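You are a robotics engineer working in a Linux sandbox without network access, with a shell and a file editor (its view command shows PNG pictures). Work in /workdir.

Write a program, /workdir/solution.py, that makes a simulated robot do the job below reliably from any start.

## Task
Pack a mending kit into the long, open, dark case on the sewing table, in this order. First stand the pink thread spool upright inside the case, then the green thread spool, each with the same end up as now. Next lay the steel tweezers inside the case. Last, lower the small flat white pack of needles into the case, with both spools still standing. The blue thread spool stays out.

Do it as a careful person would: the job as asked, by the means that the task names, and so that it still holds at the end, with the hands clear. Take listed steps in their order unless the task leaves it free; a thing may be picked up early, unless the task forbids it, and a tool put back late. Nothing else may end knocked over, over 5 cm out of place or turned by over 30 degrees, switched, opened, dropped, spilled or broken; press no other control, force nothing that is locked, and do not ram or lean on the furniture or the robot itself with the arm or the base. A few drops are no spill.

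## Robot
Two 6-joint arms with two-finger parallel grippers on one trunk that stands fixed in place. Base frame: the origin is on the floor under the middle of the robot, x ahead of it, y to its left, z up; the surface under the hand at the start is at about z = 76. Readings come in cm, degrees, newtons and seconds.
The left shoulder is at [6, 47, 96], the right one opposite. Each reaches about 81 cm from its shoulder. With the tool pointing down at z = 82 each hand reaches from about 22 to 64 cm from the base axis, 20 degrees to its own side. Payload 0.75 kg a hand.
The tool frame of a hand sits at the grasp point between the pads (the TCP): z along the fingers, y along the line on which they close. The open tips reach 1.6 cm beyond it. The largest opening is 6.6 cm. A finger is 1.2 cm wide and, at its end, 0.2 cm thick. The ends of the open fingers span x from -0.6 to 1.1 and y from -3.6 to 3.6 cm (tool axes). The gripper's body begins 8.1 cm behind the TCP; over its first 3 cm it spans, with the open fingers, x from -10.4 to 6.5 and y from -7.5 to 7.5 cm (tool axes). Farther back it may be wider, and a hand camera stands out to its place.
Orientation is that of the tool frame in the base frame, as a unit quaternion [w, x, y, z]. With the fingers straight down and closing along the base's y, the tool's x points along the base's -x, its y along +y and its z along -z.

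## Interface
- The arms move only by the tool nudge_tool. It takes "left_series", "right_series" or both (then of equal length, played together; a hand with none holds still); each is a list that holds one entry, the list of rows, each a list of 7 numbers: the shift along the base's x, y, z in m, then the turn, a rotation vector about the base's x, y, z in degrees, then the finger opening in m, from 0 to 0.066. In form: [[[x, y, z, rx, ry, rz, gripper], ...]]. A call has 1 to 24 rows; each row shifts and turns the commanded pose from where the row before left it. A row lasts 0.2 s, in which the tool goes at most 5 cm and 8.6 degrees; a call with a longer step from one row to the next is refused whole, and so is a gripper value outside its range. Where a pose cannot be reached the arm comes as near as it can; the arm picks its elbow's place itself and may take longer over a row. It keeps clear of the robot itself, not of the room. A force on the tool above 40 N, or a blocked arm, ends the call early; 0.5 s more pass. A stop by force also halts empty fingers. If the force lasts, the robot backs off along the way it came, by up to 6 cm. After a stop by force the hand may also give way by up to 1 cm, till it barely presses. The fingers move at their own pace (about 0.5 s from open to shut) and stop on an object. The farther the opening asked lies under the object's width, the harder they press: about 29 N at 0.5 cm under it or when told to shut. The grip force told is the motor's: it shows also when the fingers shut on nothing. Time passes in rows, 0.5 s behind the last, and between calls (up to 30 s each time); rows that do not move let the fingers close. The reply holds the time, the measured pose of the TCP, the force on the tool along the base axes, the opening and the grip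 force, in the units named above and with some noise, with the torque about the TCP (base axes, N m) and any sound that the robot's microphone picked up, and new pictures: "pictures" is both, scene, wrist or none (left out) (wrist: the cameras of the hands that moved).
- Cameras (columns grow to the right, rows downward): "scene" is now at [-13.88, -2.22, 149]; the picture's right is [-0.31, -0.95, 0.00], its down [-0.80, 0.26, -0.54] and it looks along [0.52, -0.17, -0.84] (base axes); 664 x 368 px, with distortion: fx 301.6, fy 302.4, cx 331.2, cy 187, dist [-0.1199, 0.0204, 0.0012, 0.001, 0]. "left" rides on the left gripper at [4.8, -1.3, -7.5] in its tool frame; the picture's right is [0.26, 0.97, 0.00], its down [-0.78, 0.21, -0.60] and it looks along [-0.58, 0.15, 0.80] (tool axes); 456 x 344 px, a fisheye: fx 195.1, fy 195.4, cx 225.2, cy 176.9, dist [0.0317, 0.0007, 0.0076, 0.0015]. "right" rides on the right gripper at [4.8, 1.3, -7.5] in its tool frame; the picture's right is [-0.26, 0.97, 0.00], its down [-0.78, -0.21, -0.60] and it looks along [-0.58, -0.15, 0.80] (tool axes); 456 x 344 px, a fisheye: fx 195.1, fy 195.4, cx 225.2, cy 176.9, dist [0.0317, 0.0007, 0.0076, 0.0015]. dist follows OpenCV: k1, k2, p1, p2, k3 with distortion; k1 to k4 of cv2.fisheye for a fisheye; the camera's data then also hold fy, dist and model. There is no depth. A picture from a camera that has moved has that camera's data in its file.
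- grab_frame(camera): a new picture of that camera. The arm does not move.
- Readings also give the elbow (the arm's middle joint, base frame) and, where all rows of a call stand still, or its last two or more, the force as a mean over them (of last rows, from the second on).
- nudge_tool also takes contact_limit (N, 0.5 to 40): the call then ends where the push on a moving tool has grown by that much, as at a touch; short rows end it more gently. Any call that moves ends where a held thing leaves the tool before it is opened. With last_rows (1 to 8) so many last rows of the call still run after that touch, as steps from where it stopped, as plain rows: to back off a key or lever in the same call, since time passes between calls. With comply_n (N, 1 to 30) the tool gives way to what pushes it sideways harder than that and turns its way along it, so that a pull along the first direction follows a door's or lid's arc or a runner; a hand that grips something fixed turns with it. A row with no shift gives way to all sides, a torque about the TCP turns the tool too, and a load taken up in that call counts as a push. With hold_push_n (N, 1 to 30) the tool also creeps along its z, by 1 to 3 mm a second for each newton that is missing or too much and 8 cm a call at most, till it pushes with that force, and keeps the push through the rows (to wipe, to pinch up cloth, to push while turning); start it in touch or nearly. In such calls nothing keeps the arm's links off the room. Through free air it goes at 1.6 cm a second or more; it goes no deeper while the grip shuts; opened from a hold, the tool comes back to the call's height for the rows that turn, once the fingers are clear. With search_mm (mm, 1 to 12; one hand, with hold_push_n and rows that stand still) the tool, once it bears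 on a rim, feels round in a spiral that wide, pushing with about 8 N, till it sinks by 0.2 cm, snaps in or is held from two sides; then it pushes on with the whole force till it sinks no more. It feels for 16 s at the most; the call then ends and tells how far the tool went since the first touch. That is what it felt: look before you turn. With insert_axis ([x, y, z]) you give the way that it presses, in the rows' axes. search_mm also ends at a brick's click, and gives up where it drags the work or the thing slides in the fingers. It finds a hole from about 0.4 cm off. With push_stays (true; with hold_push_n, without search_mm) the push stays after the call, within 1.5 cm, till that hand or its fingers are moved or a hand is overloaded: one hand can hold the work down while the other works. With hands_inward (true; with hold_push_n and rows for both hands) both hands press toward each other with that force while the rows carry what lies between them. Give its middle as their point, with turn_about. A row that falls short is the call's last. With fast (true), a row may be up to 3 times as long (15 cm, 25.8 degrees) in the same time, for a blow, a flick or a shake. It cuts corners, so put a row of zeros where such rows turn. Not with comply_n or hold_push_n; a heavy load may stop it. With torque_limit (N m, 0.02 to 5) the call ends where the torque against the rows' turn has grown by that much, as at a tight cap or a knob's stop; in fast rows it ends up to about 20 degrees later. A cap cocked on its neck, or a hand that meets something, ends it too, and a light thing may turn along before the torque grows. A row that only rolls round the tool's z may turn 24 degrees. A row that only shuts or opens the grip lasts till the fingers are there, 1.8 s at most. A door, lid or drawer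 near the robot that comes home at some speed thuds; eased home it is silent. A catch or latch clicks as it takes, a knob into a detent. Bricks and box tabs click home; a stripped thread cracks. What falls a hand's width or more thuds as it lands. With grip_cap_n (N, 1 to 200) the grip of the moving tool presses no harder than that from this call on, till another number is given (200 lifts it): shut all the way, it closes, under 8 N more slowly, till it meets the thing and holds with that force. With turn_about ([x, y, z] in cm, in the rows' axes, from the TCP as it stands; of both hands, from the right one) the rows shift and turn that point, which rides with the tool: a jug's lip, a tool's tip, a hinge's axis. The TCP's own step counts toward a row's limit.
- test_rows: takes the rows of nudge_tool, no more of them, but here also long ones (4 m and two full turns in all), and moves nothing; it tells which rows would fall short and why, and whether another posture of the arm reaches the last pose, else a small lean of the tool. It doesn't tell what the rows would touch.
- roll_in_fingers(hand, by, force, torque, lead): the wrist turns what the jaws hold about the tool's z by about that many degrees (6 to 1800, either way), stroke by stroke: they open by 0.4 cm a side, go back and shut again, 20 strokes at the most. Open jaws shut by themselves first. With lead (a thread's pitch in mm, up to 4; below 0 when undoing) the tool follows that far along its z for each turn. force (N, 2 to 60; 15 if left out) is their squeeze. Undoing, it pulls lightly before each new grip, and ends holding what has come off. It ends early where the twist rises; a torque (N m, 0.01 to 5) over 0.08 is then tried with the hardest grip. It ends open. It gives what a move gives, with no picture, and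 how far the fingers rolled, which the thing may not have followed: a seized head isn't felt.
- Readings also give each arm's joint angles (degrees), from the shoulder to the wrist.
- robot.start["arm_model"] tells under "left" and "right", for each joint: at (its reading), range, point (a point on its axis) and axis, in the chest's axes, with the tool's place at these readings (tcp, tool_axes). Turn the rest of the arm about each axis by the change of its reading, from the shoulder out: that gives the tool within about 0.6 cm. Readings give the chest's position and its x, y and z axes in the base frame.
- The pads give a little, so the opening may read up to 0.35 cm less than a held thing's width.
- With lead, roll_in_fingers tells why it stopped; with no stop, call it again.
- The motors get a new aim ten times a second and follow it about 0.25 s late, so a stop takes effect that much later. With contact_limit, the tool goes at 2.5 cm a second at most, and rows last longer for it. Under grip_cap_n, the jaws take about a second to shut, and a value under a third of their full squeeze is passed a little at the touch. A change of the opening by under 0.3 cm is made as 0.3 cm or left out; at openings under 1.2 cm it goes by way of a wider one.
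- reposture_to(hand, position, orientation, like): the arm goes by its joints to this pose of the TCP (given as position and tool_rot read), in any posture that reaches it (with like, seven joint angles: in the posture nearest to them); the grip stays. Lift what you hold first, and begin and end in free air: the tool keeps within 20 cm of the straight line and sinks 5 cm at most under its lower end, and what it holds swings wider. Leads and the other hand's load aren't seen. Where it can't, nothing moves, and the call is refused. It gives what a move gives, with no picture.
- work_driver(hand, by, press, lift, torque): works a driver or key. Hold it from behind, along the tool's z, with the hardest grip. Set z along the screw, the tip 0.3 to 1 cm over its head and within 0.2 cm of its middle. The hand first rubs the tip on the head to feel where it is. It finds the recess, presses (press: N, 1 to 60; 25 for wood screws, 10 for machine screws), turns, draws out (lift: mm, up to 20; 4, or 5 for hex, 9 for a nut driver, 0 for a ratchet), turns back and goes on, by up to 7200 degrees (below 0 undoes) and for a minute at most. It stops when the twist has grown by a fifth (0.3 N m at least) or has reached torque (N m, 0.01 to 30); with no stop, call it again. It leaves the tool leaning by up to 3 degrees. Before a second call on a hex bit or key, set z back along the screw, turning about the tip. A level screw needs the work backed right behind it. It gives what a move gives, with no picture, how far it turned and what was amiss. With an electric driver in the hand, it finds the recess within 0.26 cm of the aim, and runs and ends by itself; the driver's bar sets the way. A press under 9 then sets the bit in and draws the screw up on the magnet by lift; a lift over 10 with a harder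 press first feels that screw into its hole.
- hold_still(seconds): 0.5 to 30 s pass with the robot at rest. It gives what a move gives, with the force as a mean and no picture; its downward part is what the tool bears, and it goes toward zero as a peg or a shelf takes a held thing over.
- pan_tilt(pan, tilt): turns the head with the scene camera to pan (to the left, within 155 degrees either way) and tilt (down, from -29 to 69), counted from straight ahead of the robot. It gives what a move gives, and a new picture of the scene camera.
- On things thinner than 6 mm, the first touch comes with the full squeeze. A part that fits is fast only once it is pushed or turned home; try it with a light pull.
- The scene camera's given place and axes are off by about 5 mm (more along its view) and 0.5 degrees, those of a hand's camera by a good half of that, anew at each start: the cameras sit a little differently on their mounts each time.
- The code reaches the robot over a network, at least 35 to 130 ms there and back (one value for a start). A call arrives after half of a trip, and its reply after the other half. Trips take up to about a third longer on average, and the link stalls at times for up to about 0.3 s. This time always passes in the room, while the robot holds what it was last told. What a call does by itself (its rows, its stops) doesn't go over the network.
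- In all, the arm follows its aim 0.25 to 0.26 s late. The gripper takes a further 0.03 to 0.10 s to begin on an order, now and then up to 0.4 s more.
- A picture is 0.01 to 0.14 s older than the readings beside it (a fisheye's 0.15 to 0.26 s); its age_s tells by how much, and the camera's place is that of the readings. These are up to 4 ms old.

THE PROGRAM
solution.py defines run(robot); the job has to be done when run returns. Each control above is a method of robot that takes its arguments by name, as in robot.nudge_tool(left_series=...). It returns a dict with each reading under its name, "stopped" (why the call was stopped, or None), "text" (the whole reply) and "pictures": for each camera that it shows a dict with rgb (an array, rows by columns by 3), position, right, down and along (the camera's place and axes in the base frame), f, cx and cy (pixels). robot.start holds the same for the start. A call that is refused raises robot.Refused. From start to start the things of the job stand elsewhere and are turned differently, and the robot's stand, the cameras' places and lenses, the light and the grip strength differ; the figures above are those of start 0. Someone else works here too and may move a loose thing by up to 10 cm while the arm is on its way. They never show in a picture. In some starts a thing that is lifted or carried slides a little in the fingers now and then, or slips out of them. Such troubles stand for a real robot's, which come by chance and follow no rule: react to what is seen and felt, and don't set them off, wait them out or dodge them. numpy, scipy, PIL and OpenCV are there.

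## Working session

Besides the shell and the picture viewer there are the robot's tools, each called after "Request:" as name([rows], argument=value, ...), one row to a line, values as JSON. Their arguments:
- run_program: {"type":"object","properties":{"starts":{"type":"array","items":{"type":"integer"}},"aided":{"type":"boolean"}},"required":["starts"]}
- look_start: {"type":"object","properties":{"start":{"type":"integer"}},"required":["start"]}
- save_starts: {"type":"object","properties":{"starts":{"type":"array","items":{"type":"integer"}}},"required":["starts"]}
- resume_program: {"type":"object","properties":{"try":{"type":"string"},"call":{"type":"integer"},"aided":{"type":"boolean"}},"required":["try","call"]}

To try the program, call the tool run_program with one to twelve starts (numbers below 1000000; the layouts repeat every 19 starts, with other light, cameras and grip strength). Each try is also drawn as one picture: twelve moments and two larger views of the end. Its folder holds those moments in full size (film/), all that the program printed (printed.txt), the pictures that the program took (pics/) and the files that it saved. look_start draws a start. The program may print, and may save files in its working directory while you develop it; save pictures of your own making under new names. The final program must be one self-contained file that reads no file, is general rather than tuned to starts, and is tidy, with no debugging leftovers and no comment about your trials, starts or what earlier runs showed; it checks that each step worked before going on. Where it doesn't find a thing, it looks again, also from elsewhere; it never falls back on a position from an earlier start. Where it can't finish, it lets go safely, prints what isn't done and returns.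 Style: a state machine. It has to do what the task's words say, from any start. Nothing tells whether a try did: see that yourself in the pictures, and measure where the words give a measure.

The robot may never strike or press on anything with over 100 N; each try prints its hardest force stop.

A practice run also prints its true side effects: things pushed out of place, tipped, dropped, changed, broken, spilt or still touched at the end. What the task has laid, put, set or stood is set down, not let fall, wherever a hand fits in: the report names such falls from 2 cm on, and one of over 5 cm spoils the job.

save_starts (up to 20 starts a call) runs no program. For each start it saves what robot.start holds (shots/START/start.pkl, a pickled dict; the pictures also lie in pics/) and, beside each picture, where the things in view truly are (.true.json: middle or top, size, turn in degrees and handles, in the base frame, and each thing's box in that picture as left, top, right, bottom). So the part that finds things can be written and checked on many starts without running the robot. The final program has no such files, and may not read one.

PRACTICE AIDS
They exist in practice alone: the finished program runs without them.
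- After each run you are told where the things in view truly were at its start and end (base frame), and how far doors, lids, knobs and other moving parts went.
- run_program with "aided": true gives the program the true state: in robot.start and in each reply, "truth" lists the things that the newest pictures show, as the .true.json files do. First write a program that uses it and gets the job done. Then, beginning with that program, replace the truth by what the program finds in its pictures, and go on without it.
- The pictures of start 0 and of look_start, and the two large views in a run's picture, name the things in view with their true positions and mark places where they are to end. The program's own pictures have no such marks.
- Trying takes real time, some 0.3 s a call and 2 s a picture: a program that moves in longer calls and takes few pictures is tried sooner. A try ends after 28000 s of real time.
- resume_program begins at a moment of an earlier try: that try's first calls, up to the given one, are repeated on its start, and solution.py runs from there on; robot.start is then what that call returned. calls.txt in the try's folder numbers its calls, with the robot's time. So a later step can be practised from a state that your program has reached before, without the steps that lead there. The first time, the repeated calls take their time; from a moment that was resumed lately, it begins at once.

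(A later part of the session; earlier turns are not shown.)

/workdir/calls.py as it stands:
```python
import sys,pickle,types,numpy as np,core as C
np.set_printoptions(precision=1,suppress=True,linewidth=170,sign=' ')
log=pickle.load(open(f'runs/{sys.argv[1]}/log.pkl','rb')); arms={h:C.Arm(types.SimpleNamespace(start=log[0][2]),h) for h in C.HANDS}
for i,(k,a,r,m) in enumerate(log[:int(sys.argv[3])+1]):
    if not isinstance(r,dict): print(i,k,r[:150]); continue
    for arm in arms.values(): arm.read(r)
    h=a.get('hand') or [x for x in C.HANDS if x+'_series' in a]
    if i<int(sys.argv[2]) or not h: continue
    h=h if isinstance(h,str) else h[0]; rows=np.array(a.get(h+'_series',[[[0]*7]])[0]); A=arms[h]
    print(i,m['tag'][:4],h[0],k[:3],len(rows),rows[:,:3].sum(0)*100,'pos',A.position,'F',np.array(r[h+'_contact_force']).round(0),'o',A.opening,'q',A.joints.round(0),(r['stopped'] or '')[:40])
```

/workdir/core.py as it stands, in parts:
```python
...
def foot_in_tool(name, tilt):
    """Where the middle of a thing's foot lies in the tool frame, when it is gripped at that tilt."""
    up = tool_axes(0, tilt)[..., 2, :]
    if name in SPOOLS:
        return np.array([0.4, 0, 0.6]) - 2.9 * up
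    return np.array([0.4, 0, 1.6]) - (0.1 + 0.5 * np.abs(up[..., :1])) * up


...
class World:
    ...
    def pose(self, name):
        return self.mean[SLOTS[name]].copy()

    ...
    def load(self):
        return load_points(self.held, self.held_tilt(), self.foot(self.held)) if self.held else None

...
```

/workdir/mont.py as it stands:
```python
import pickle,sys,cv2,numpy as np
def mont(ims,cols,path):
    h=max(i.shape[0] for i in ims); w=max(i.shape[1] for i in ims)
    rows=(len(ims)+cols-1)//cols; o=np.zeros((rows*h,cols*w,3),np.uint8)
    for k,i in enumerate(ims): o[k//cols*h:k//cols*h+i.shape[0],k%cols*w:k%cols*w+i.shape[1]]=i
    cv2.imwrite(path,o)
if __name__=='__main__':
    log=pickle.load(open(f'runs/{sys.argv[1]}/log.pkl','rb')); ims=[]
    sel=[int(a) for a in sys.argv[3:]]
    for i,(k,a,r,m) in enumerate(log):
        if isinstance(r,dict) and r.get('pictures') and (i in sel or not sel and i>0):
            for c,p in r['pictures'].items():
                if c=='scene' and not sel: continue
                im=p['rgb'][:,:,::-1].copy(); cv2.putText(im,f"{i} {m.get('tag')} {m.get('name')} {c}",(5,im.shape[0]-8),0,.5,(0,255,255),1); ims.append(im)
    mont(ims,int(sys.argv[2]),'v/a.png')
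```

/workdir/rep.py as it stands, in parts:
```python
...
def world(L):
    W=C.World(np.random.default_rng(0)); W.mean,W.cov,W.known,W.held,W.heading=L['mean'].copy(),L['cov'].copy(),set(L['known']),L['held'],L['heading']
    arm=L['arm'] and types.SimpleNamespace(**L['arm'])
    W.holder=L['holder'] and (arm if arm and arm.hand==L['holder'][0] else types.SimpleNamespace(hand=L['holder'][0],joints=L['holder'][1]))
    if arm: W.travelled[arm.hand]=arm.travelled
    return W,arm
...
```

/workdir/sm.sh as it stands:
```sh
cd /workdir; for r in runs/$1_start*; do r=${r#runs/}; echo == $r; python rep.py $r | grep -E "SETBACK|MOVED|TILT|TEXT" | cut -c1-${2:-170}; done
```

Request:
run_program(starts=[22,23,25,26,33,34,35,36], aided=true)

```text
start 22: the program ran to its end; ended at 225 s after 114 calls; force stops 0; side effects: none; picture: runs/014_start22/film.png
truly, at the start (base frame, cm): thread spool middle [40.0, 14.5, 78.1], turned -98.0 degrees; eyelet case top [39.0, 1.0, 76.4], turned 175.0 degrees; thread spool middle [44.9, -14.4, 78.1], turned -129.0 degrees; tweezers middle [25.1, 13.7, 76.4], turned 137.0 degrees; black case of eyelet boxes middle [39.0, 1.0, 80.3], turned 175.0 degrees; sealed pack of machine needles middle [32.8, -22.5, 76.4], turned -4.0 degrees; handwheel middle [43.0, 22.3, 93.5], turned to 0.0 degrees (shut 0.0, open 360.0); lamp key middle [45.6, 29.8, 102.5], slid to -0.0 (shut 0.0, open 0.3); tack key middle [45.6, 33.7, 102.5], slid to -0.0 (shut 0.0, open 0.3); reverse lever middle [35.1, 34.7, 89.2], turned to -0.0 degrees (shut 0.0, open 22.0); seam key middle [45.6, 37.5, 102.5], slid to -0.0 (shut 0.0, open 0.3); main switch middle [59.5, 17.0, 82.6], turned to 180.0 degrees (shut 0.0, open 180.0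); thread spool middle [50.3, -28.0, 78.1], turned -90.0 degrees; winder latch middle [43.3, 43.8, 100.3], turned to 0.0 degrees (shut 0.0, open 48.0); stitch length dial middle [35.9, 43.8, 89.2], turned to 90.0 degrees (shut 0.0, open 180.0); table drawer middle [38.6, -11.0, 66.3], slid to 0.0 (shut 0.0, open 25.0)
truly, at the end (base frame, cm): thread spool middle [40.3, -1.6, 78.5], turned 40.0 degrees; eyelet case top [39.0, 1.0, 76.4], turned 175.0 degrees; thread spool middle [38.3, 2.8, 78.5], turned 93.0 degrees; tweezers middle [46.3, -0.2, 76.8], turned 167.0 degrees; black case of eyelet boxes middle [39.0, 1.0, 80.3], turned 175.0 degrees; sealed pack of machine needles middle [30.8, 1.4, 76.8], turned -4.0 degrees; pre-tension nut middle [36.3, 62.5, 98.0], turned to 135.0 degrees (shut 0.0, open 270.0); winder latch middle [43.3, 43.8, 100.3], turned to 0.0 degrees (shut 0.0, open 48.0); winder spindle middle [45.0, 47.5, 99.6], turned to 0.0 degrees (shut 0.0, open 360.0); seam key middle [45.6, 37.5, 102.5], slid to -0.0 (shut 0.0, open 0.3); foot pressure screw middle [44.8, 66.3, 101.9], turned to 135.0 degrees (shut 0.0, open 270.0); stitch length dial middle [35.9, 43.8, 89.2], turned to 90.0 degrees (shut 0.0, open 180.0); tack key middle [45.6, 33.7, 102.5], slid to -0.0 (shut 0.0, open 0.3); reverse lever middle [35.1, 34.7, 89.2], turned to -0.0 degrees (shut 0.0, open 22.0); lamp key middle [45.6, 29.8, 102.5], slid to -0.0 (shut 0.0, open 0.3); handwheel middle [43.0, 22.3, 93.5], turned to 0.0 degrees (shut 0.0, open 360.0)
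truly, parts that move: handwheel turns from 0 (shut) to 360 (open) degrees: 0 at the start, 0 to 0 on the way, 0 at the end; lamp key slides from 0 (shut) to 3 (open) mm: -0 at the start, -0 to -0 on the way, -0 at the end; tack key slides from 0 (shut) to 3 (open) mm: -0 at the start, -0 to -0 on the way, -0 at the end; reverse lever turns from 0 (shut) to 22 (open) degrees: -0 at the start, -0 to -0 on the way, -0 at the end; seam key slides from 0 (shut) to 3 (open) mm: -0 at the start, -0 to -0 on the way, -0 at the end; main switch turns from 0 (shut) to 180 (open) degrees: 180 at the start, 180 to 180 on the way, 180 at the end; winder latch turns from 0 (shut) to 48 (open) degrees: 0 at the start, 0 to 0 on the way, 0 at the end; stitch length dial turns from 0 (shut) to 180 (open) degrees: 90 at the start, 90 to 90 on the way, 90 at the end
The kit is packed.

start 23: the program ran to its end; ended at 263 s after 136 calls; force stops 0; side effects: none; picture: runs/014_start23/film.png
truly, at the start (base frame, cm): thread spool middle [25.9, 12.1, 78.1], turned -170.0 degrees; eyelet case top [49.1, -5.7, 76.4], turned -92.0 degrees; thread spool middle [36.0, -18.6, 78.1], turned 159.0 degrees; tweezers middle [29.1, 7.5, 76.4], turned -11.0 degrees; black case of eyelet boxes middle [49.1, -5.7, 80.3], turned -92.0 degrees; sealed pack of machine needles middle [28.8, -14.0, 76.4], turned 8.0 degrees; handwheel middle [43.0, 22.3, 93.5], turned to 0.0 degrees (shut 0.0, open 360.0); lamp key middle [45.6, 29.8, 102.5], slid to -0.0 (shut 0.0, open 0.3); tack key middle [45.6, 33.7, 102.5], slid to -0.0 (shut 0.0, open 0.3); reverse lever middle [35.1, 34.7, 89.2], turned to -0.0 degrees (shut 0.0, open 22.0); seam key middle [45.6, 37.5, 102.5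], slid to -0.0 (shut 0.0, open 0.3); winder latch middle [43.3, 43.8, 100.3], turned to 0.0 degrees (shut 0.0, open 48.0); thread spool middle [50.5, -28.0, 78.1], turned -90.0 degrees; main switch middle [59.5, 17.0, 82.6], turned to 180.0 degrees (shut 0.0, open 180.0); stitch length dial middle [35.9, 43.8, 89.2], turned to 90.0 degrees (shut 0.0, open 180.0); winder spindle middle [45.0, 47.5, 99.6], turned to 0.0 degrees (shut 0.0, open 360.0)
truly, at the end (base frame, cm): thread spool middle [46.0, -14.9, 78.5], turned -26.0 degrees; eyelet case top [49.1, -5.7, 76.4], turned -92.0 degrees; thread spool middle [50.1, -15.0, 78.5], turned -69.0 degrees; tweezers middle [49.8, 2.7, 76.8], turned -89.0 degrees; black case of eyelet boxes middle [49.1, -5.7, 80.3], turned -92.0 degrees; sealed pack of machine needles middle [49.5, -7.8, 76.8], turned 91.0 degrees; pre-tension nut middle [36.3, 62.5, 98.0], turned to 135.0 degrees (shut 0.0, open 270.0); winder latch middle [43.3, 43.8, 100.3], turned to 0.0 degrees (shut 0.0, open 48.0); winder spindle middle [45.0, 47.5, 99.6], turned to 0.0 degrees (shut 0.0, open 360.0); seam key middle [45.6, 37.5, 102.5], slid to -0.0 (shut 0.0, open 0.3); foot pressure screw middle [44.8, 66.3, 101.9], turned to 135.0 degrees (shut 0.0, open 270.0); stitch length dial middle [35.9, 43.8, 89.2], turned to 90.0 degrees (shut 0.0, open 180.0); tack key middle [45.6, 33.7, 102.5], slid to -0.0 (shut 0.0, open 0.3); tension nut middle [37.0, 62.6, 87.7], turned to 135.0 degrees (shut 0.0, open 270.0); reverse lever middle [35.1, 34.7, 89.2], turned to -0.0 degrees (shut 0.0, open 22.0); lamp key middle [45.6, 29.8, 102.5], slid to -0.0 (shut 0.0, open 0.3)
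truly, parts that move: handwheel turns from 0 (shut) to 360 (open) degrees: 0 at the start, 0 to 0 on the way, 0 at the end; lamp key slides from 0 (shut) to 3 (open) mm: -0 at the start, -0 to -0 on the way, -0 at the end; tack key slides from 0 (shut) to 3 (open) mm: -0 at the start, -0 to -0 on the way, -0 at the end; reverse lever turns from 0 (shut) to 22 (open) degrees: -0 at the start, -0 to -0 on the way, -0 at the end; seam key slides from 0 (shut) to 3 (open) mm: -0 at the start, -0 to -0 on the way, -0 at the end; winder latch turns from 0 (shut) to 48 (open) degrees: 0 at the start, 0 to 0 on the way, 0 at the end; main switch turns from 0 (shut) to 180 (open) degrees: 180 at the start, 180 to 180 on the way, 180 at the end; stitch length dial turns from 0 (shut) to 180 (open) degrees: 90 at the start, 90 to 90 on the way, 90 at the end
Setback: the left arm was stopped
The kit is packed.

start 25: the program ran to its end; ended at 234 s after 119 calls; force stops 0; side effects: none; picture: runs/014_start25/film.png
truly, at the start (base frame, cm): thread spool middle [38.8, 6.2, 78.1], turned -25.0 degrees; thread spool middle [28.7, -20.7, 78.1], turned -59.0 degrees; tweezers middle [41.0, 23.3, 76.4], turned -120.0 degrees; black case of eyelet boxes middle [48.3, -2.5, 80.3], turned 88.0 degrees; sealed pack of machine needles middle [34.0, -11.8, 76.4], turned 79.0 degrees; handwheel middle [48.0, 27.3, 93.5], turned to 0.0 degrees (shut 0.0, open 360.0); reverse lever middle [40.1, 39.7, 89.2], turned to -0.0 degrees (shut 0.0, open 22.0); seam key middle [50.6, 42.5, 102.5], slid to -0.0 (shut 0.0, open 0.3); winder latch middle [48.3, 48.8, 100.3], turned to 0.0 degrees (shut 0.0, open 48.0); thread spool middle [55.5, -23.0, 78.1],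 turned -90.0 degrees; stitch length dial middle [40.9, 48.8, 89.2], turned to 90.0 degrees (shut 0.0, open 180.0)
truly, at the end (base frame, cm): thread spool middle [49.8, -11.0, 78.5], turned -49.0 degrees; eyelet case top [48.3, -2.5, 76.4], turned 88.0 degrees; thread spool middle [45.7, -11.1, 78.5], turned -103.0 degrees; tweezers middle [48.4, 5.5, 76.8], turned 91.0 degrees; black case of eyelet boxes middle [48.3, -2.5, 80.3], turned 88.0 degrees; sealed pack of machine needles middle [48.9, -4.3, 76.8], turned -91.0 degrees; winder latch middle [48.3, 48.8, 100.3], turned to 0.0 degrees (shut 0.0, open 48.0); pre-tension nut middle [41.3, 67.5, 98.0], turned to 135.0 degrees (shut 0.0, open 270.0); winder spindle middle [50.0, 52.5, 99.6], turned to 0.0 degrees (shut 0.0, open 360.0); seam key middle [50.6, 42.5, 102.5], slid to -0.0 (shut 0.0, open 0.3); stitch length dial middle [40.9, 48.8, 89.2], turned to 90.0 degrees (shut 0.0, open 180.0); tack key middle [50.6, 38.6, 102.5], slid to -0.0 (shut 0.0, open 0.3); reverse lever middle [40.1, 39.7, 89.2], turned to -0.0 degrees (shut 0.0, open 22.0); lamp key middle [50.6, 34.8, 102.5], slid to -0.0 (shut 0.0, open 0.3); foot pressure screw middle [49.8, 71.3, 101.9], turned to 135.0 degrees (shut 0.0, open 270.0); handwheel middle [48.0, 27.3, 93.5], turned to 0.0 degrees (shut 0.0, open 360.0)
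truly, parts that move: handwheel turns from 0 (shut) to 360 (open) degrees: 0 at the start, 0 to 0 on the way, 0 at the end; reverse lever turns from 0 (shut) to 22 (open) degrees: -0 at the start, -0 to -0 on the way, -0 at the end; seam key slides from 0 (shut) to 3 (open) mm: -0 at the start, -0 to -0 on the way, -0 at the end; winder latch turns from 0 (shut) to 48 (open) degrees: 0 at the start, 0 to 0 on the way, 0 at the end; stitch length dial turns from 0 (shut) to 180 (open) degrees: 90 at the start, 90 to 90 on the way, 90 at the end; winder spindle turns from 0 (shut) to 360 (open) degrees: 0 at the start, 0 to 0 on the way, 0 at the end; pre-tension nut turns from 0 (shut) to 270 (open) degrees: 135 at the start, 135 to 135 on the way, 135 at the end; tack key slides from 0 (shut) to 3 (open) mm: -0 at the start, -0 to -0 on the way, -0 at the end
The kit is packed.

start 26: the program ran to its end; ended at 226 s after 112 calls; force stops 0; side effects: none; picture: runs/014_start26/film.png
truly, at the start (base frame, cm): thread spool middle [26.6, 14.9, 78.1], turned 85.0 degrees; thread spool middle [23.4, -22.8, 78.1], turned -34.0 degrees; tweezers middle [23.3, 5.6, 76.4], turned 83.0 degrees; black case of eyelet boxes middle [45.7, -2.4, 80.3], turned -90.0 degrees; sealed pack of machine needles middle [29.0, -4.8, 76.4], turned 88.0 degrees; handwheel middle [43.0, 22.3, 93.5], turned to 0.0 degrees (shut 0.0, open 360.0); lamp key middle [45.6, 29.8, 102.5], slid to -0.0 (shut 0.0, open 0.3); tack key middle [45.6, 33.7, 102.5], slid to -0.0 (shut 0.0, open 0.3); reverse lever middle [35.1, 34.7, 89.2], turned to -0.0 degrees (shut 0.0, open 22.0); seam key middle [45.6, 37.5, 102.5], slid to -0.0 (shut 0.0, open 0.3); thread spool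 middle [51.0, -28.0, 78.1], turned -90.0 degrees; table drawer middle [38.6, -11.0, 66.3], slid to 0.0 (shut 0.0, open 25.0); winder latch middle [43.3, 43.8, 100.3], turned to 0.0 degrees (shut 0.0, open 48.0); stitch length dial middle [35.9, 43.8, 89.2], turned to 90.0 degrees (shut 0.0, open 180.0); switch box plug middle [68.7, -21.0, 84.0], turned -90.0 degrees; thread cone middle [71.5, -3.5, 92.9], turned -90.0 degrees
truly, at the end (base frame, cm): thread spool middle [47.7, -3.5, 78.5], turned -7.0 degrees; eyelet case top [45.7, -2.4, 76.4], turned -90.0 degrees; thread spool middle [44.1, -4.9, 78.5], turned 131.0 degrees; tweezers middle [45.9, 4.9, 76.8], turned 90.0 degrees; black case of eyelet boxes middle [45.7, -2.4, 80.3], turned -90.0 degrees; sealed pack of machine needles middle [44.9, -11.7, 76.8], turned 90.0 degrees; pre-tension nut middle [36.3, 62.5, 98.0], turned to 135.0 degrees (shut 0.0, open 270.0); winder latch middle [43.3, 43.8, 100.3], turned to 0.0 degrees (shut 0.0, open 48.0); winder spindle middle [45.0, 47.5, 99.6], turned to 0.0 degrees (shut 0.0, open 360.0); seam key middle [45.6, 37.5, 102.5], slid to -0.0 (shut 0.0, open 0.3); foot pressure screw middle [44.8, 66.3, 101.9], turned to 135.0 degrees (shut 0.0, open 270.0); stitch length dial middle [35.9, 43.8, 89.2], turned to 90.0 degrees (shut 0.0, open 180.0); tack key middle [45.6, 33.7, 102.5], slid to -0.0 (shut 0.0, open 0.3); tension nut middle [37.0, 62.6, 87.7], turned to 135.0 degrees (shut 0.0, open 270.0); reverse lever middle [35.1, 34.7, 89.2], turned to -0.0 degrees (shut 0.0, open 22.0); lamp key middle [45.6, 29.8, 102.5], slid to -0.0 (shut 0.0, open 0.3)
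truly, parts that move: handwheel turns from 0 (shut) to 360 (open) degrees: 0 at the start, 0 to 0 on the way, 0 at the end; lamp key slides from 0 (shut) to 3 (open) mm: -0 at the start, -0 to -0 on the way, -0 at the end; tack key slides from 0 (shut) to 3 (open) mm: -0 at the start, -0 to -0 on the way, -0 at the end; reverse lever turns from 0 (shut) to 22 (open) degrees: -0 at the start, -0 to -0 on the way, -0 at the end; seam key slides from 0 (shut) to 3 (open) mm: -0 at the start, -0 to -0 on the way, -0 at the end; table drawer slides from 0 (shut) to 250 (open) mm: 0 at the start, 0 to 0 on the way, 0 at the end; winder latch turns from 0 (shut) to 48 (open) degrees: 0 at the start, 0 to 0 on the way, 0 at the end; stitch length dial turns from 0 (shut) to 180 (open) degrees: 90 at the start, 90 to 90 on the way, 90 at the end
The kit is packed.

start 33: the program ran to its end; ended at 206 s after 112 calls; force stops 0; side effects: none; picture: runs/014_start33/film.png
truly, at the start (base frame, cm): thread spool middle [41.4, 9.1, 78.1], turned 61.0 degrees; thread spool middle [38.9, -15.4, 78.1], turned -8.0 degrees; tweezers middle [34.6, 12.6, 76.4], turned -99.0 degrees; black case of eyelet boxes middle [55.5, -10.1, 80.3], turned -79.0 degrees; sealed pack of machine needles middle [31.4, -6.3, 76.4], turned -160.0 degrees; handwheel middle [48.0, 17.3, 93.5], turned to 0.0 degrees (shut 0.0, open 360.0); lamp key middle [50.6, 24.8, 102.5], slid to -0.0 (shut 0.0, open 0.3); reverse lever middle [40.1, 29.7, 89.2], turned to -0.0 degrees (shut 0.0, open 22.0); tack key middle [50.6, 28.7, 102.5], slid to -0.0 (shut 0.0, open 0.3); thread spool middle [53.1, -33.0, 78.1], turned -90.0 degrees; stitch length dial middle [40.9, 38.8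, 89.2], turned to 90.0 degrees (shut 0.0, open 180.0); winder latch middle [48.3, 38.8, 100.3], turned to 0.0 degrees (shut 0.0, open 48.0); table drawer middle [43.6, -16.0, 66.3], slid to 0.0 (shut 0.0, open 25.0); winder spindle middle [50.0, 42.5, 99.6], turned to 0.0 degrees (shut 0.0, open 360.0); switch box plug middle [73.7, -26.0, 84.0], turned -90.0 degrees; main switch middle [64.5, 12.0, 82.6], turned to 180.0 degrees (shut 0.0, open 180.0)
truly, at the end (base frame, cm): thread spool middle [58.8, -14.1, 78.5], turned 19.0 degrees; thread spool middle [56.4, -4.1, 78.5], turned 113.0 degrees; tweezers middle [56.6, -18.3, 76.8], turned -78.0 degrees; black case of eyelet boxes middle [55.5, -10.1, 80.3], turned -79.0 degrees; sealed pack of machine needles middle [54.7, -9.5, 76.8], turned 103.0 degrees; pre-tension nut middle [41.3, 57.5, 98.0], turned to 135.0 degrees (shut 0.0, open 270.0); foot pressure screw middle [49.8, 61.3, 101.9], turned to 135.0 degrees (shut 0.0, open 270.0); winder latch middle [48.3, 38.8, 100.3], turned to 0.0 degrees (shut 0.0, open 48.0); winder spindle middle [50.0, 42.5, 99.6], turned to 0.0 degrees (shut 0.0, open 360.0); stitch length dial middle [40.9, 38.8, 89.2], turned to 90.0 degrees (shut 0.0, open 180.0); tension nut middle [42.0, 57.6, 87.7], turned to 135.0 degrees (shut 0.0, open 270.0); seam key middle [50.6, 32.5, 102.5], slid to -0.0 (shut 0.0, open 0.3); tack key middle [50.6, 28.7, 102.5], slid to -0.0 (shut 0.0, open 0.3); reverse lever middle [40.1, 29.7, 89.2], turned to -0.0 degrees (shut 0.0, open 22.0); lamp key middle [50.6, 24.8, 102.5], slid to -0.0 (shut 0.0, open 0.3)
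truly, parts that move: handwheel turns from 0 (shut) to 360 (open) degrees: 0 at the start, 0 to 0 on the way, 0 at the end; lamp key slides from 0 (shut) to 3 (open) mm: -0 at the start, -0 to -0 on the way, -0 at the end; reverse lever turns from 0 (shut) to 22 (open) degrees: -0 at the start, -0 to -0 on the way, -0 at the end; tack key slides from 0 (shut) to 3 (open) mm: -0 at the start, -0 to -0 on the way, -0 at the end; stitch length dial turns from 0 (shut) to 180 (open) degrees: 90 at the start, 90 to 90 on the way, 90 at the end; winder latch turns from 0 (shut) to 48 (open) degrees: 0 at the start, 0 to 0 on the way, 0 at the end; table drawer slides from 0 (shut) to 250 (open) mm: 0 at the start, 0 to 0 on the way, 0 at the end; winder spindle turns from 0 (shut) to 360 (open) degrees: 0 at the start, 0 to 0 on the way, 0 at the end
The kit is packed.

start 34: the program ran to its end; ended at 254 s after 124 calls; force stops 0; side effects: none; picture: runs/014_start34/film.png
truly, at the start (base frame, cm): thread spool middle [32.2, 8.6, 78.1], turned -180.0 degrees; eyelet case top [47.6, -1.9, 76.4], turned 71.0 degrees; thread spool middle [25.2, -16.9, 78.1], turned 105.0 degrees; tweezers middle [26.0, 17.0, 76.4], turned 114.0 degrees; black case of eyelet boxes middle [47.6, -1.9, 80.3], turned 71.0 degrees; sealed pack of machine needles middle [30.9, 1.7, 76.4], turned -83.0 degrees; handwheel middle [43.0, 27.3, 93.5], turned to 0.0 degrees (shut 0.0, open 360.0); lamp key middle [45.6, 34.8, 102.5], slid to -0.0 (shut 0.0, open 0.3); tack key middle [45.6, 38.6, 102.5], slid to -0.0 (shut 0.0, open 0.3); reverse lever middle [35.1, 39.7, 89.2], turned to -0.0 degrees (shut 0.0, open 22.0); seam key middle [45.6, 42.5, 102.5],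 slid to -0.0 (shut 0.0, open 0.3); main switch middle [59.5, 22.0, 82.6], turned to 180.0 degrees (shut 0.0, open 180.0); winder latch middle [43.3, 48.8, 100.3], turned to 0.0 degrees (shut 0.0, open 48.0); stitch length dial middle [35.9, 48.8, 89.2], turned to 90.0 degrees (shut 0.0, open 180.0); thread spool middle [48.0, -23.0, 78.1], turned -90.0 degrees; thread cone middle [71.5, 14.5, 92.9], turned -90.0 degrees
truly, at the end (base frame, cm): thread spool middle [46.8, -11.4, 78.5], turned 60.0 degrees; eyelet case top [47.5, -2.2, 76.4], turned 71.0 degrees; thread spool middle [43.3, -10.3, 78.5], turned -76.0 degrees; tweezers middle [50.5, 5.5, 76.8], turned -104.0 degrees; black case of eyelet boxes middle [47.5, -2.2, 80.3], turned 71.0 degrees; sealed pack of machine needles middle [45.7, -3.5, 76.8], turned -106.0 degrees; winder latch middle [43.3, 48.8, 100.3], turned to 0.0 degrees (shut 0.0, open 48.0); winder spindle middle [45.0, 52.5, 99.6], turned to 0.0 degrees (shut 0.0, open 360.0); seam key middle [45.6, 42.5, 102.5], slid to -0.0 (shut 0.0, open 0.3); tack key middle [45.6, 38.6, 102.5], slid to -0.0 (shut 0.0, open 0.3); stitch length dial middle [35.9, 48.8, 89.2], turned to 90.0 degrees (shut 0.0, open 180.0); lamp key middle [45.6, 34.8, 102.5], slid to -0.0 (shut 0.0, open 0.3); reverse lever middle [35.1, 39.7, 89.2], turned to -0.0 degrees (shut 0.0, open 22.0); foot pressure screw middle [44.8, 71.3, 101.9], turned to 135.0 degrees (shut 0.0, open 270.0); handwheel middle [43.0, 27.3, 93.5], turned to 0.0 degrees (shut 0.0, open 360.0)
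truly, parts that move: handwheel turns from 0 (shut) to 360 (open) degrees: 0 at the start, 0 to 0 on the way, 0 at the end; lamp key slides from 0 (shut) to 3 (open) mm: -0 at the start, -0 to -0 on the way, -0 at the end; tack key slides from 0 (shut) to 3 (open) mm: -0 at the start, -0 to -0 on the way, -0 at the end; reverse lever turns from 0 (shut) to 22 (open) degrees: -0 at the start, -0 to -0 on the way, -0 at the end; seam key slides from 0 (shut) to 3 (open) mm: -0 at the start, -0 to -0 on the way, -0 at the end; main switch turns from 0 (shut) to 180 (open) degrees: 180 at the start, 180 to 180 on the way, 180 at the end; winder latch turns from 0 (shut) to 48 (open) degrees: 0 at the start, 0 to 0 on the way, 0 at the end; stitch length dial turns from 0 (shut) to 180 (open) degrees: 90 at the start, 90 to 90 on the way, 90 at the end
Setback: the green spool is not where it was
The kit is packed.

start 35: the program ran to its end; ended at 246 s after 124 calls; force stops 0; side effects: none; picture: runs/014_start35/film.png
truly, at the start (base frame, cm): thread spool middle [41.9, 11.1, 78.1], turned 41.0 degrees; thread spool middle [37.6, -19.2, 78.1], turned -85.0 degrees; tweezers middle [34.3, 10.3, 76.4], turned 124.0 degrees; black case of eyelet boxes middle [51.0, -3.0, 80.3], turned -90.0 degrees; sealed pack of machine needles middle [25.9, -16.2, 76.4], turned -75.0 degrees; handwheel middle [43.0, 22.3, 93.5], turned to 0.0 degrees (shut 0.0, open 360.0); lamp key middle [45.6, 29.8, 102.5], slid to -0.0 (shut 0.0, open 0.3); tack key middle [45.6, 33.6, 102.5], slid to -0.0 (shut 0.0, open 0.3); reverse lever middle [35.1, 34.7, 89.2], turned to -0.0 degrees (shut 0.0, open 22.0); seam key middle [45.6, 37.5, 102.5], slid to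 -0.0 (shut 0.0, open 0.3); winder latch middle [43.3, 43.8, 100.3], turned to 0.0 degrees (shut 0.0, open 48.0); stitch length dial middle [35.9, 43.8, 89.2], turned to 90.0 degrees (shut 0.0, open 180.0); main switch middle [59.5, 17.0, 82.6], turned to 180.0 degrees (shut 0.0, open 180.0); thread spool middle [55.0, -26.0, 78.1], turned -90.0 degrees; table drawer middle [38.6, -11.0, 66.3], slid to 0.0 (shut 0.0, open 25.0)
truly, at the end (base frame, cm): thread spool middle [53.1, 2.1, 78.5], turned 3.0 degrees; eyelet case top [51.0, -3.1, 76.4], turned -90.0 degrees; thread spool middle [52.7, -5.0, 78.5], turned 57.0 degrees; tweezers middle [50.5, 5.5, 76.8], turned -96.0 degrees; black case of eyelet boxes middle [51.0, -3.1, 80.3], turned -90.0 degrees; sealed pack of machine needles middle [50.9, -11.7, 76.8], turned -89.0 degrees; pre-tension nut middle [36.3, 62.5, 98.0], turned to 135.0 degrees (shut 0.0, open 270.0); winder latch middle [43.3, 43.8, 100.3], turned to 0.0 degrees (shut 0.0, open 48.0); winder spindle middle [45.0, 47.5, 99.6], turned to 0.0 degrees (shut 0.0, open 360.0); foot pressure screw middle [44.8, 66.3, 101.9], turned to 135.0 degrees (shut 0.0, open 270.0); seam key middle [45.6, 37.5, 102.5], slid to -0.0 (shut 0.0, open 0.3); stitch length dial middle [35.9, 43.8, 89.2], turned to 90.0 degrees (shut 0.0, open 180.0); tack key middle [45.6, 33.6, 102.5], slid to -0.0 (shut 0.0, open 0.3); lamp key middle [45.6, 29.8, 102.5], slid to -0.0 (shut 0.0, open 0.3); reverse lever middle [35.1, 34.7, 89.2], turned to -0.0 degrees (shut 0.0, open 22.0); handwheel middle [43.0, 22.3, 93.5], turned to 0.0 degrees (shut 0.0, open 360.0)
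truly, parts that move: handwheel turns from 0 (shut) to 360 (open) degrees: 0 at the start, 0 to 0 on the way, 0 at the end; lamp key slides from 0 (shut) to 3 (open) mm: -0 at the start, -0 to -0 on the way, -0 at the end; tack key slides from 0 (shut) to 3 (open) mm: -0 at the start, -0 to -0 on the way, -0 at the end; reverse lever turns from 0 (shut) to 22 (open) degrees: -0 at the start, -0 to -0 on the way, -0 at the end; seam key slides from 0 (shut) to 3 (open) mm: -0 at the start, -0 to -0 on the way, -0 at the end; winder latch turns from 0 (shut) to 48 (open) degrees: 0 at the start, 0 to 0 on the way, 0 at the end; stitch length dial turns from 0 (shut) to 180 (open) degrees: 90 at the start, 90 to 90 on the way, 90 at the end; main switch turns from 0 (shut) to 180 (open) degrees: 180 at the start, 180 to 180 on the way, 180 at the end
Setback: the green spool is not where it was
The kit is packed.

start 36: the program ran to its end; ended at 223 s after 116 calls; force stops 0; side effects: none; picture: runs/014_start36/film.png
truly, at the start (base frame, cm): thread spool middle [29.2, 1.9, 78.1], turned -1.0 degrees; eyelet case top [43.4, 0.0, 76.4], turned 89.0 degrees; thread spool middle [29.5, -18.2, 78.1], turned -58.0 degrees; tweezers middle [25.3, 15.7, 76.4], turned 39.0 degrees; black case of eyelet boxes middle [43.4, 0.0, 80.3], turned 89.0 degrees; sealed pack of machine needles middle [32.3, -6.8, 76.4], turned -83.0 degrees; handwheel middle [43.0, 22.3, 93.5], turned to 0.0 degrees (shut 0.0, open 360.0); lamp key middle [45.6, 29.8, 102.5], slid to -0.0 (shut 0.0, open 0.3); tack key middle [45.6, 33.6, 102.5], slid to -0.0 (shut 0.0, open 0.3); reverse lever middle [35.1, 34.7, 89.2], turned to -0.0 degrees (shut 0.0, open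 22.0); seam key middle [45.6, 37.5, 102.5], slid to -0.0 (shut 0.0, open 0.3); thread spool middle [48.3, -28.0, 78.1], turned -90.0 degrees; winder latch middle [43.3, 43.8, 100.3], turned to 0.0 degrees (shut 0.0, open 48.0); stitch length dial middle [35.9, 43.8, 89.2], turned to 90.0 degrees (shut 0.0, open 180.0); table drawer middle [38.6, -11.0, 66.3], slid to 0.0 (shut 0.0, open 25.0); winder spindle middle [45.0, 47.5, 99.6], turned to 0.0 degrees (shut 0.0, open 360.0)
truly, at the end (base frame, cm): thread spool middle [41.1, -9.1, 78.5], turned 23.0 degrees; eyelet case top [43.4, 0.0, 76.4], turned 89.0 degrees; thread spool middle [45.4, -9.6, 78.5], turned 69.0 degrees; tweezers middle [43.7, 7.9, 76.8], turned -92.0 degrees; black case of eyelet boxes middle [43.4, 0.0, 80.3], turned 89.0 degrees; sealed pack of machine needles middle [42.8, -1.9, 76.8], turned -89.0 degrees; pre-tension nut middle [36.3, 62.5, 98.0], turned to 135.0 degrees (shut 0.0, open 270.0); winder latch middle [43.3, 43.8, 100.3], turned to 0.0 degrees (shut 0.0, open 48.0); winder spindle middle [45.0, 47.5, 99.6], turned to 0.0 degrees (shut 0.0, open 360.0); seam key middle [45.6, 37.5, 102.5], slid to -0.0 (shut 0.0, open 0.3); foot pressure screw middle [44.8, 66.3, 101.9], turned to 135.0 degrees (shut 0.0, open 270.0); stitch length dial middle [35.9, 43.8, 89.2], turned to 90.0 degrees (shut 0.0, open 180.0); tack key middle [45.6, 33.6, 102.5], slid to -0.0 (shut 0.0, open 0.3); reverse lever middle [35.1, 34.7, 89.2], turned to -0.0 degrees (shut 0.0, open 22.0); lamp key middle [45.6, 29.8, 102.5], slid to -0.0 (shut 0.0, open 0.3); handwheel middle [43.0, 22.3, 93.5], turned to 0.0 degrees (shut 0.0, open 360.0)
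truly, parts that move: handwheel turns from 0 (shut) to 360 (open) degrees: 0 at the start, 0 to 0 on the way, 0 at the end; lamp key slides from 0 (shut) to 3 (open) mm: -0 at the start, -0 to -0 on the way, -0 at the end; tack key slides from 0 (shut) to 3 (open) mm: -0 at the start, -0 to -0 on the way, -0 at the end; reverse lever turns from 0 (shut) to 22 (open) degrees: -0 at the start, -0 to -0 on the way, -0 at the end; seam key slides from 0 (shut) to 3 (open) mm: -0 at the start, -0 to -0 on the way, -0 at the end; winder latch turns from 0 (shut) to 48 (open) degrees: 0 at the start, 0 to 0 on the way, 0 at the end; stitch length dial turns from 0 (shut) to 180 (open) degrees: 90 at the start, 90 to 90 on the way, 90 at the end; table drawer slides from 0 (shut) to 250 (open) mm: 0 at the start, 0 to 0 on the way, 0 at the end
The kit is packed.
```

```bash
cd /workdir; cp core.py v014.py; sh sm.sh 014 150; cat > held.py <<'E'
# true pose of the held thing in the (estimated true) tool frame at each look, vs the planned foot
import sys,glob,numpy as np,rep,core as C,lay
from t3 import truth_of
np.set_printoptions(precision=1,suppress=True,linewidth=170,sign=' ')
for a in sys.argv[1:]:
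  for r in sorted(glob.glob(f'runs/{a}*')):
    log,notes,looks=rep.load(r[5:]); o=r[5:]; last=None
    for L in looks:
        if not L['held']: last=None; continue
        n=L['held']
        if n=='tweezers': continue
        W,arm=rep.world(L); p=W.pose(n); d=p[:2]-C.foot_in_tool(n,np.array(p[2]))[[0,2]]
        if last!=n: o+=f' |{n[:2]} o{arm.opening:.1f}'
        o+=' (%.1f %.1f %.0f)'%(*d,p[2])+'X'*(n not in L['seen']); last=n
    print(o)
E
python held.py 013 014
```

```text
== 014_start22
== 014_start23
 71 TEXT ['heard: thud']
 71 SETBACK in carry the left arm was stopped
== 014_start25
== 014_start26
== 014_start33
== 014_start34
 38 #10 desc r |gre 100% -0.02/1.00 (-0.2 -0.2) green MOVED [ 2.  -6.   3.3]
 38 SETBACK in descend the green spool is not where it was
== 014_start35
 36 SETBACK in approach the green spool is not where it was
 44 #12 sear r |gre 100% -0.00/1.00 (-0.2 0.2) green MOVED [-7.7 -5.3 -0. ]
== 014_start36
013_start20 |pi o2.2 (-0.0 -0.3 -20) (0.0 -0.4 -19) |gr o2.2 (0.1 -0.4 -14) (0.2 -0.3 -14) |pa o2.9 (0.1 0.0 -6) (-0.1 0.1 -6)
013_start21 |pi o2.5 (-0.4 1.2 -41) (-0.4 1.2 -40) |pi o2.3 (0.1 0.0 -22) (0.0 0.1 -22) |gr o2.3 (0.1 -0.1 -26) (0.1 -0.2 -26) |pa o2.9 (-0.1 0.2 7) (-0.2 0.2 6) (-0.2 0.3 6) (-0.1 0.2 6) (-0.2 0.4 4) (-0.2 0.4 5) (-0.2 0.3 5) (-0.2 0.3 5) (-0.1 0.2 6) (-0.2 0.3 5)
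013_start28 |pi o2.2 (-0.1 -0.2 -21) (-0.1 -0.2 -21) |pi o2.4 (-0.3 0.8 -30) (-0.4 0.8 -31) (-0.4 1.0 -30) (-0.4 1.0 -32) |gr o2.2 (0.2 -0.2 -25) (0.2 -0.2 -25) |pa o2.9 (-0.0 0.2 10) (-0.1 0.3 9)
013_start31 |pi o2.1 (-0.0 -0.2 10) (0.7 -1.0 5) |gr o2.3 (0.1 -0.1 -30) (0.2 -0.1 -31) |pa o2.9 (-0.1 -0.1 -15) (-0.1 0.0 -15)
013_start37 |pi o2.2 (0.3 -0.2 -29) (0.3 -0.3 -29) (0.2 -0.2 -29) (0.2 -0.1 -31) |pi o2.2 (-0.1 -0.1 15) (-0.1 -0.1 15) |gr o2.2 (-0.2 -0.3 -7) (-0.2 -0.3 -7) |pa o2.9 (0.1 -0.1 -2) (0.1 -0.1 -2)
013_start40 |pi o2.1 (-0.5 -0.4 -17) (-0.3 -1.0 -16) (-0.2 -1.1 -15) (-0.2 -1.1 -14) |gr o2.2 (-0.2 -0.7 -21) (-0.1 -0.8 -20) (-0.1 -0.5 -18) (-0.2 -0.4 -19) |gr o2.2 (0.3 -0.6 -24) (0.3 -0.5 -25) (0.2 -0.3 -25) (0.2 -0.2 -24) |gr o2.2 (0.1 -0.2 -26) (0.1 -0.3 -25) |pa o2.9 (-0.2 0.2 -6) (-0.3 0.1 -8)
014_start22 |pi o2.4 (-0.3 0.6 -16) (-0.3 0.6 -18) |gr o2.3 (-0.1 -0.3 -6) (0.0 -0.3 -4) |pa o2.9 (0.0 -0.1 -1) (-0.1 0.0 1)
014_start23 |pi o2.0 (0.4 -1.1 -19) (0.4 -1.3 -16) |gr o2.2 (-0.1 -0.1 -2) (-0.1 -0.1 -2) |pa o2.9 (-0.2 0.3 -6) (-0.3 0.4 -4)
014_start25 |pi o2.2 (0.1 -0.2 -20) (0.1 -0.3 -20) |gr o2.3 (-0.0 -0.0 -12) (-0.1 -0.0 -13) |pa o2.9 (0.0 -0.1 -6) (-0.1 -0.1 -3)
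014_start26 |pi o2.3 (0.2 -0.1 -24) (0.1 -0.1 -24) |gr o2.2 (0.0 -0.3 4) (0.1 -0.3 5) |pa o2.9 (-0.0 0.1 -6) (-0.0 0.2 -4)
014_start33 |pi o2.3 (0.0 -0.2 -26) (-0.0 -0.2 -26) |gr o2.2 (-0.1 -0.4 -25) (-0.1 -0.5 -26) |pa o2.9 (-0.1 0.1 24) (-0.2 0.0 24)
014_start34 |pi o2.2 (0.2 -0.4 -21) (0.2 -0.2 -21) |gr o2.3 (0.2 -0.0 7) (0.2 -0.2 6) |pa o2.9 (-0.4 -0.6 -8) (-0.2 -0.5 -9)
014_start35 |pi o2.2 (0.3 -0.7 -23) (0.3 -0.6 -22) |gr o2.2 (0.1 -0.3 -20) (0.1 -0.2 -21) |pa o2.9 (-0.1 0.1 -7) (-0.2 0.1 -5)
014_start36 |pi o2.1 (0.0 -0.9 -10) (0.1 -1.0 -10) |gr o2.2 (-0.0 -0.5 -15) (0.0 -0.5 -15) |pa o2.9 (0.3 0.1 11) (-0.0 -0.0 1)
```

```bash
cd /workdir; python rep.py 014_start23 | cut -c1-200; python calls.py 014_start23 62 76; python - <<'E'
import pickle
log=pickle.load(open('runs/014_start23/log.pkl','rb'))
print(log[71][2]['stopped']); print([l for l in log[71][2]['text'].split('\n') if 'heard' in l or 'finger' in l or 'open' in l], log[71][2].keys())
E
```

```text
  5 #0 surv s
  6 #1 surv s |cas n1.00 (1.1 -0.4 -1) |gre n1.00 (0.6 -0.2) |blu n0.98 |pin n1.00 (1.0 -0.1) |pac n1.00 (0.8 -0.1 -0) |twe n0.93 X
  0 #2 surv r
  0 #3 surv l
  6 plan pink right pick [ 26.1  12.3  76.  210.  -20.    0.    0.    0.    0.    0. ] place [ 46.7 -14.9  76.4 356.2 -20.    0.    0.    0.    0.    0. ] 9s
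 10 #4 appr r |pin 100% 1.00 (0.2 0.1)
 12 #5 desc r |pin 100% 1.00 (0.2 0.2)
 18 opening 2.13
 21 #6 carr r |pin 100% 1.00 HELD[ -0.1   2.2 -18.7] d[ 0.2  0.1  0.5] t4/4
 24 #7 lowe r |pin 100% 1.00 HELD[ -0.    2.1 -16.3] d[ 0.4  0.3  0.3] t2/6
 24 place [ 46.6 -14.8  76.4 356.5 -16.3   0.    0.    0.    0.    0. ]
 32 #8 insp r |pin 100% 1.00 (0.4 0.1)
 32 plan green right pick [ 36.5 -18.3  76.   45.    0.    0.    0.    0.    0.    0. ] place [ 50.4 -14.9  76.4 176.3   0.    0.    0.    0.    0.    0. ] 4s
 35 #9 appr r |gre 100% 0.99 (0.3 0.1)
 37 #10 desc r |gre 100% 0.99 (0.3 0.1)
 42 opening 2.22
 44 #11 carr r |gre 100% 0.97 HELD[ 0.2  3.4 -2.2] d[ 0.2  0.2  0.1] t3/1
 48 #12 lowe r |gre 100% 0.94 HELD[ 0.2  3.4 -1.8] d[ 0.3  0.1  0.1] t0/2
 48 place [ 50.3 -15.1  76.4 176.3  -1.8   0.    0.    0.    0.    0. ]
 57 #13 insp r |gre 100% 1.00 (0.3 0.1) |pin 100% 1.00 (0.3 -0.0)
 59 plan tweezers left pick [ 29.4   7.5  76.  348.5 -15.    0.    0.    0.    0.    0. ] place [ 50.6   2.7  76.9 106.  -15.    1.6  -0.2   0.    0.    0. ] 3s
 62 #14 appr l |twe 81% 0.93 (0.4 -0.2 -0)
 64 #15 desc l |twe 100% 1.00 (0.5 -0.3 -1)
 70 opening 0.78
 71 TEXT ['heard: thud']
 71 SETBACK in carry the left arm was stopped
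 73 #16 insp l |cas 35% 0.61 (0.9 -0.6 -1) |twe 100% 0.82/0.91 (1.3 -0.4 -1)
 76 #17 sear l |gre 100% 0.81/0.86 (0.5 -0.2) |pin 75% 0.88 (0.6 -0.5)
 76 plan tweezers left pick [ 40.2   4.7  76.  229.3 -20.    0.    0.    0.3  -0.    0.1] place [ 50.6   1.9  77.2  90.6 -20.    1.7  -1.2   0.    0.    0. ] 3s
 79 #18 appr l |pac 100% 1.00 (0.5 -0.1 -1) |twe 100% 0.89 (1.1 -0.3 -1)
 81 #19 desc l |twe 75% 0.78 (1.0 -0.3 -1)
 88 opening 0.81
 91 #20 carr l
 95 #21 lowe l
 95 place [ 50.4   1.8  77.2  90.4 -19.9   1.9  -0.6   0.    0.    0. ]
105 #22 insp l |pin 45% 0.75 (0.5 -0.3) |twe 100% 1.00 (0.8 -1.2 -1)
108 #23 sear l |gre 100% 0.77/0.77 (0.3 0.1)
109 plan pack right pick [ 29.2 -14.1  76.   97.5  -5.    0.    0.    0.    0.    0. ] place [ 49.9  -8.2  76.4 180.3  -5.   -0.7   0.2   0.    0.    0. ] 2s
112 #24 appr r |pac 100% 0.90 (0.4 -0.1 -0)
114 #25 desc r |pac 100% 0.91 (0.4 -0.1 -0)
119 opening 2.9
121 #26 carr r |pac 100% 1.00 HELD[ 0.2  2.1 -6. ] d[ 0.6 -0.   0.2] t3/4 |twe 81% 0.80 (0.7 -1.2 -0)
125 #27 lowe r |pac 100% 1.00 HELD[ 0.1  2.2 -4.3] d[ 0.6 -0.1 -0.2] t3/3 |twe 100% 0.91 (0.8 -1.1 -0)
125 place [ 49.9  -8.   76.4 180.6  -4.3  -0.7   0.    0.    0.    0. ]
133 #28 insp r |gre 100% 0.99 (0.7 -0.2) |pac 100% 1.00 (0.6 -0.1 -1) |twe 100% 0.95 (0.8 -1.1 -0)
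135 #29 sear r |pin 100% 1.00 (0.5 -0.2) |twe 62% 0.66 (0.8 -1.1 -0)
62 appr l nud 1 [ 0.  0.  0.] pos [ 30.3   8.1  86. ] F [-7. 11.  2.] o 2.79 q [-55.  37. -15.  -8.  82. -44.] 
63 desc l nud 5 [-0.1 -0.1 -5.5] pos [ 30.4   7.9  80.8] F [ 2. -1.  6.] o 2.79 q [-55.  41. -11.  -8.  73. -43.] 
64 desc l nud 1 [ 0.  0.  0.] pos [ 30.4   8.   80.8] F [ 2. -2.  5.] o 2.79 q [-55.  41. -11.  -8.  73. -43.] 
65 gras l nud 2 [ 0.1 -0.3 -1.1] pos [ 30.3   8.   79.6] F [-7. 12.  4.] o 2.79 q [-55.  42. -11.  -8.  73. -43.] 
66 gras l nud 2 [ 0.1 -0.1 -0. ] pos [ 30.3   7.7  79.5] F [-5. 10.  4.] o 2.79 q [-55.  42. -11.  -8.  72. -43.] 
67 gras l nud 3 [-0.1  0.2 -1.8] pos [ 30.3   7.8  77.8] F [-3.  4.  6.] o 2.79 q [-55.  44. -12.  -8.  70. -42.] 
68 gras l nud 3 [ 0.  0.  0.] pos [ 30.3   7.6  77.7] F [ 3. -3.  6.] o 0.81 q [-55.  44. -11.  -8.  70. -42.] 
69 gras l nud 5 [ 0.6 -0.4  3.4] pos [ 30.5   7.7  79.3] F [ 1. -4. -8.] o 0.81 q [-55.  43. -12.  -8.  72. -43.] 
70 gras l nud 7 [-0.2  0.4  8.9] pos [ 30.5   7.8  87.9] F [-1. -0. -9.] o 0.78 q [-55.  35. -16.  -8.  84. -45.] 
71 carr l nud 19 [19.4 -3.6 -0.1] pos [ 41.2   5.3  91.4] F [-1.  1. -1.] o 0.0 q [ -48.   39.  -32.   -6.   79. -109.] stopped in row 11 (left hand): the held 
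72 insp l nud 3 [ 0.  0.  0.] pos [ 41.2   5.4  91.2] F [ 9. -9.  4.] o 6.57 q [ -48.   39.  -31.   -6.   78. -109.] 
73 insp l nud 1 [ 0.  0.  0.] pos [ 41.1   5.4  91.2] F [ 8. -9.  3.] o 6.57 q [ -48.   39.  -31.   -6.   79. -109.] 
74 sear l rep 1 [ 0  0  0] pos [ 41.1   5.4  91.2] F [-4.  2. -4.] o 6.57 q [ -48.   39.  -31.   -6.   79. -109.] 
75 sear l nud 22 [ 3.9  2.1  1. ] pos [ 45.    7.4  93.5] F [-18.  17.  -5.] o 6.57 q [-44.  40. -37.  -3.  82.  39.] 
76 sear l nud 1 [ 0.  0.  0.] pos [ 45.    7.4  93.5] F [-18.  15.  -4.] o 6.57 q [-44.  41. -38.  -3.  82.  39.] 
stopped in row 11 (left hand): the held thing left the tool; the commanded pose is now the measured one
['left_opening: 0.0', 'left_finger_force: 19.2', 'right_opening: 6.6', 'right_finger_force: 0.1', 'heard: thud'] dict_keys(['stopped', 'text', 'clock', 'left_position', 'left_tool_rot', 'left_contact_force', 'left_moment', 'left_opening', 'left_finger_force', 'left_joint angles', 'left_elbow', 'right_position', 'right_tool_rot', 'right_contact_force', 'right_moment', 'right_opening', 'right_finger_force', 'right_joint angles', 'right_elbow', "left joints allow a turn about the tool's z of", 'chest position', 'chest axes', 'head pan, tilt', 'heard', 'stopped in row 11 (left hand)', 'truth', 'pictures'])
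```

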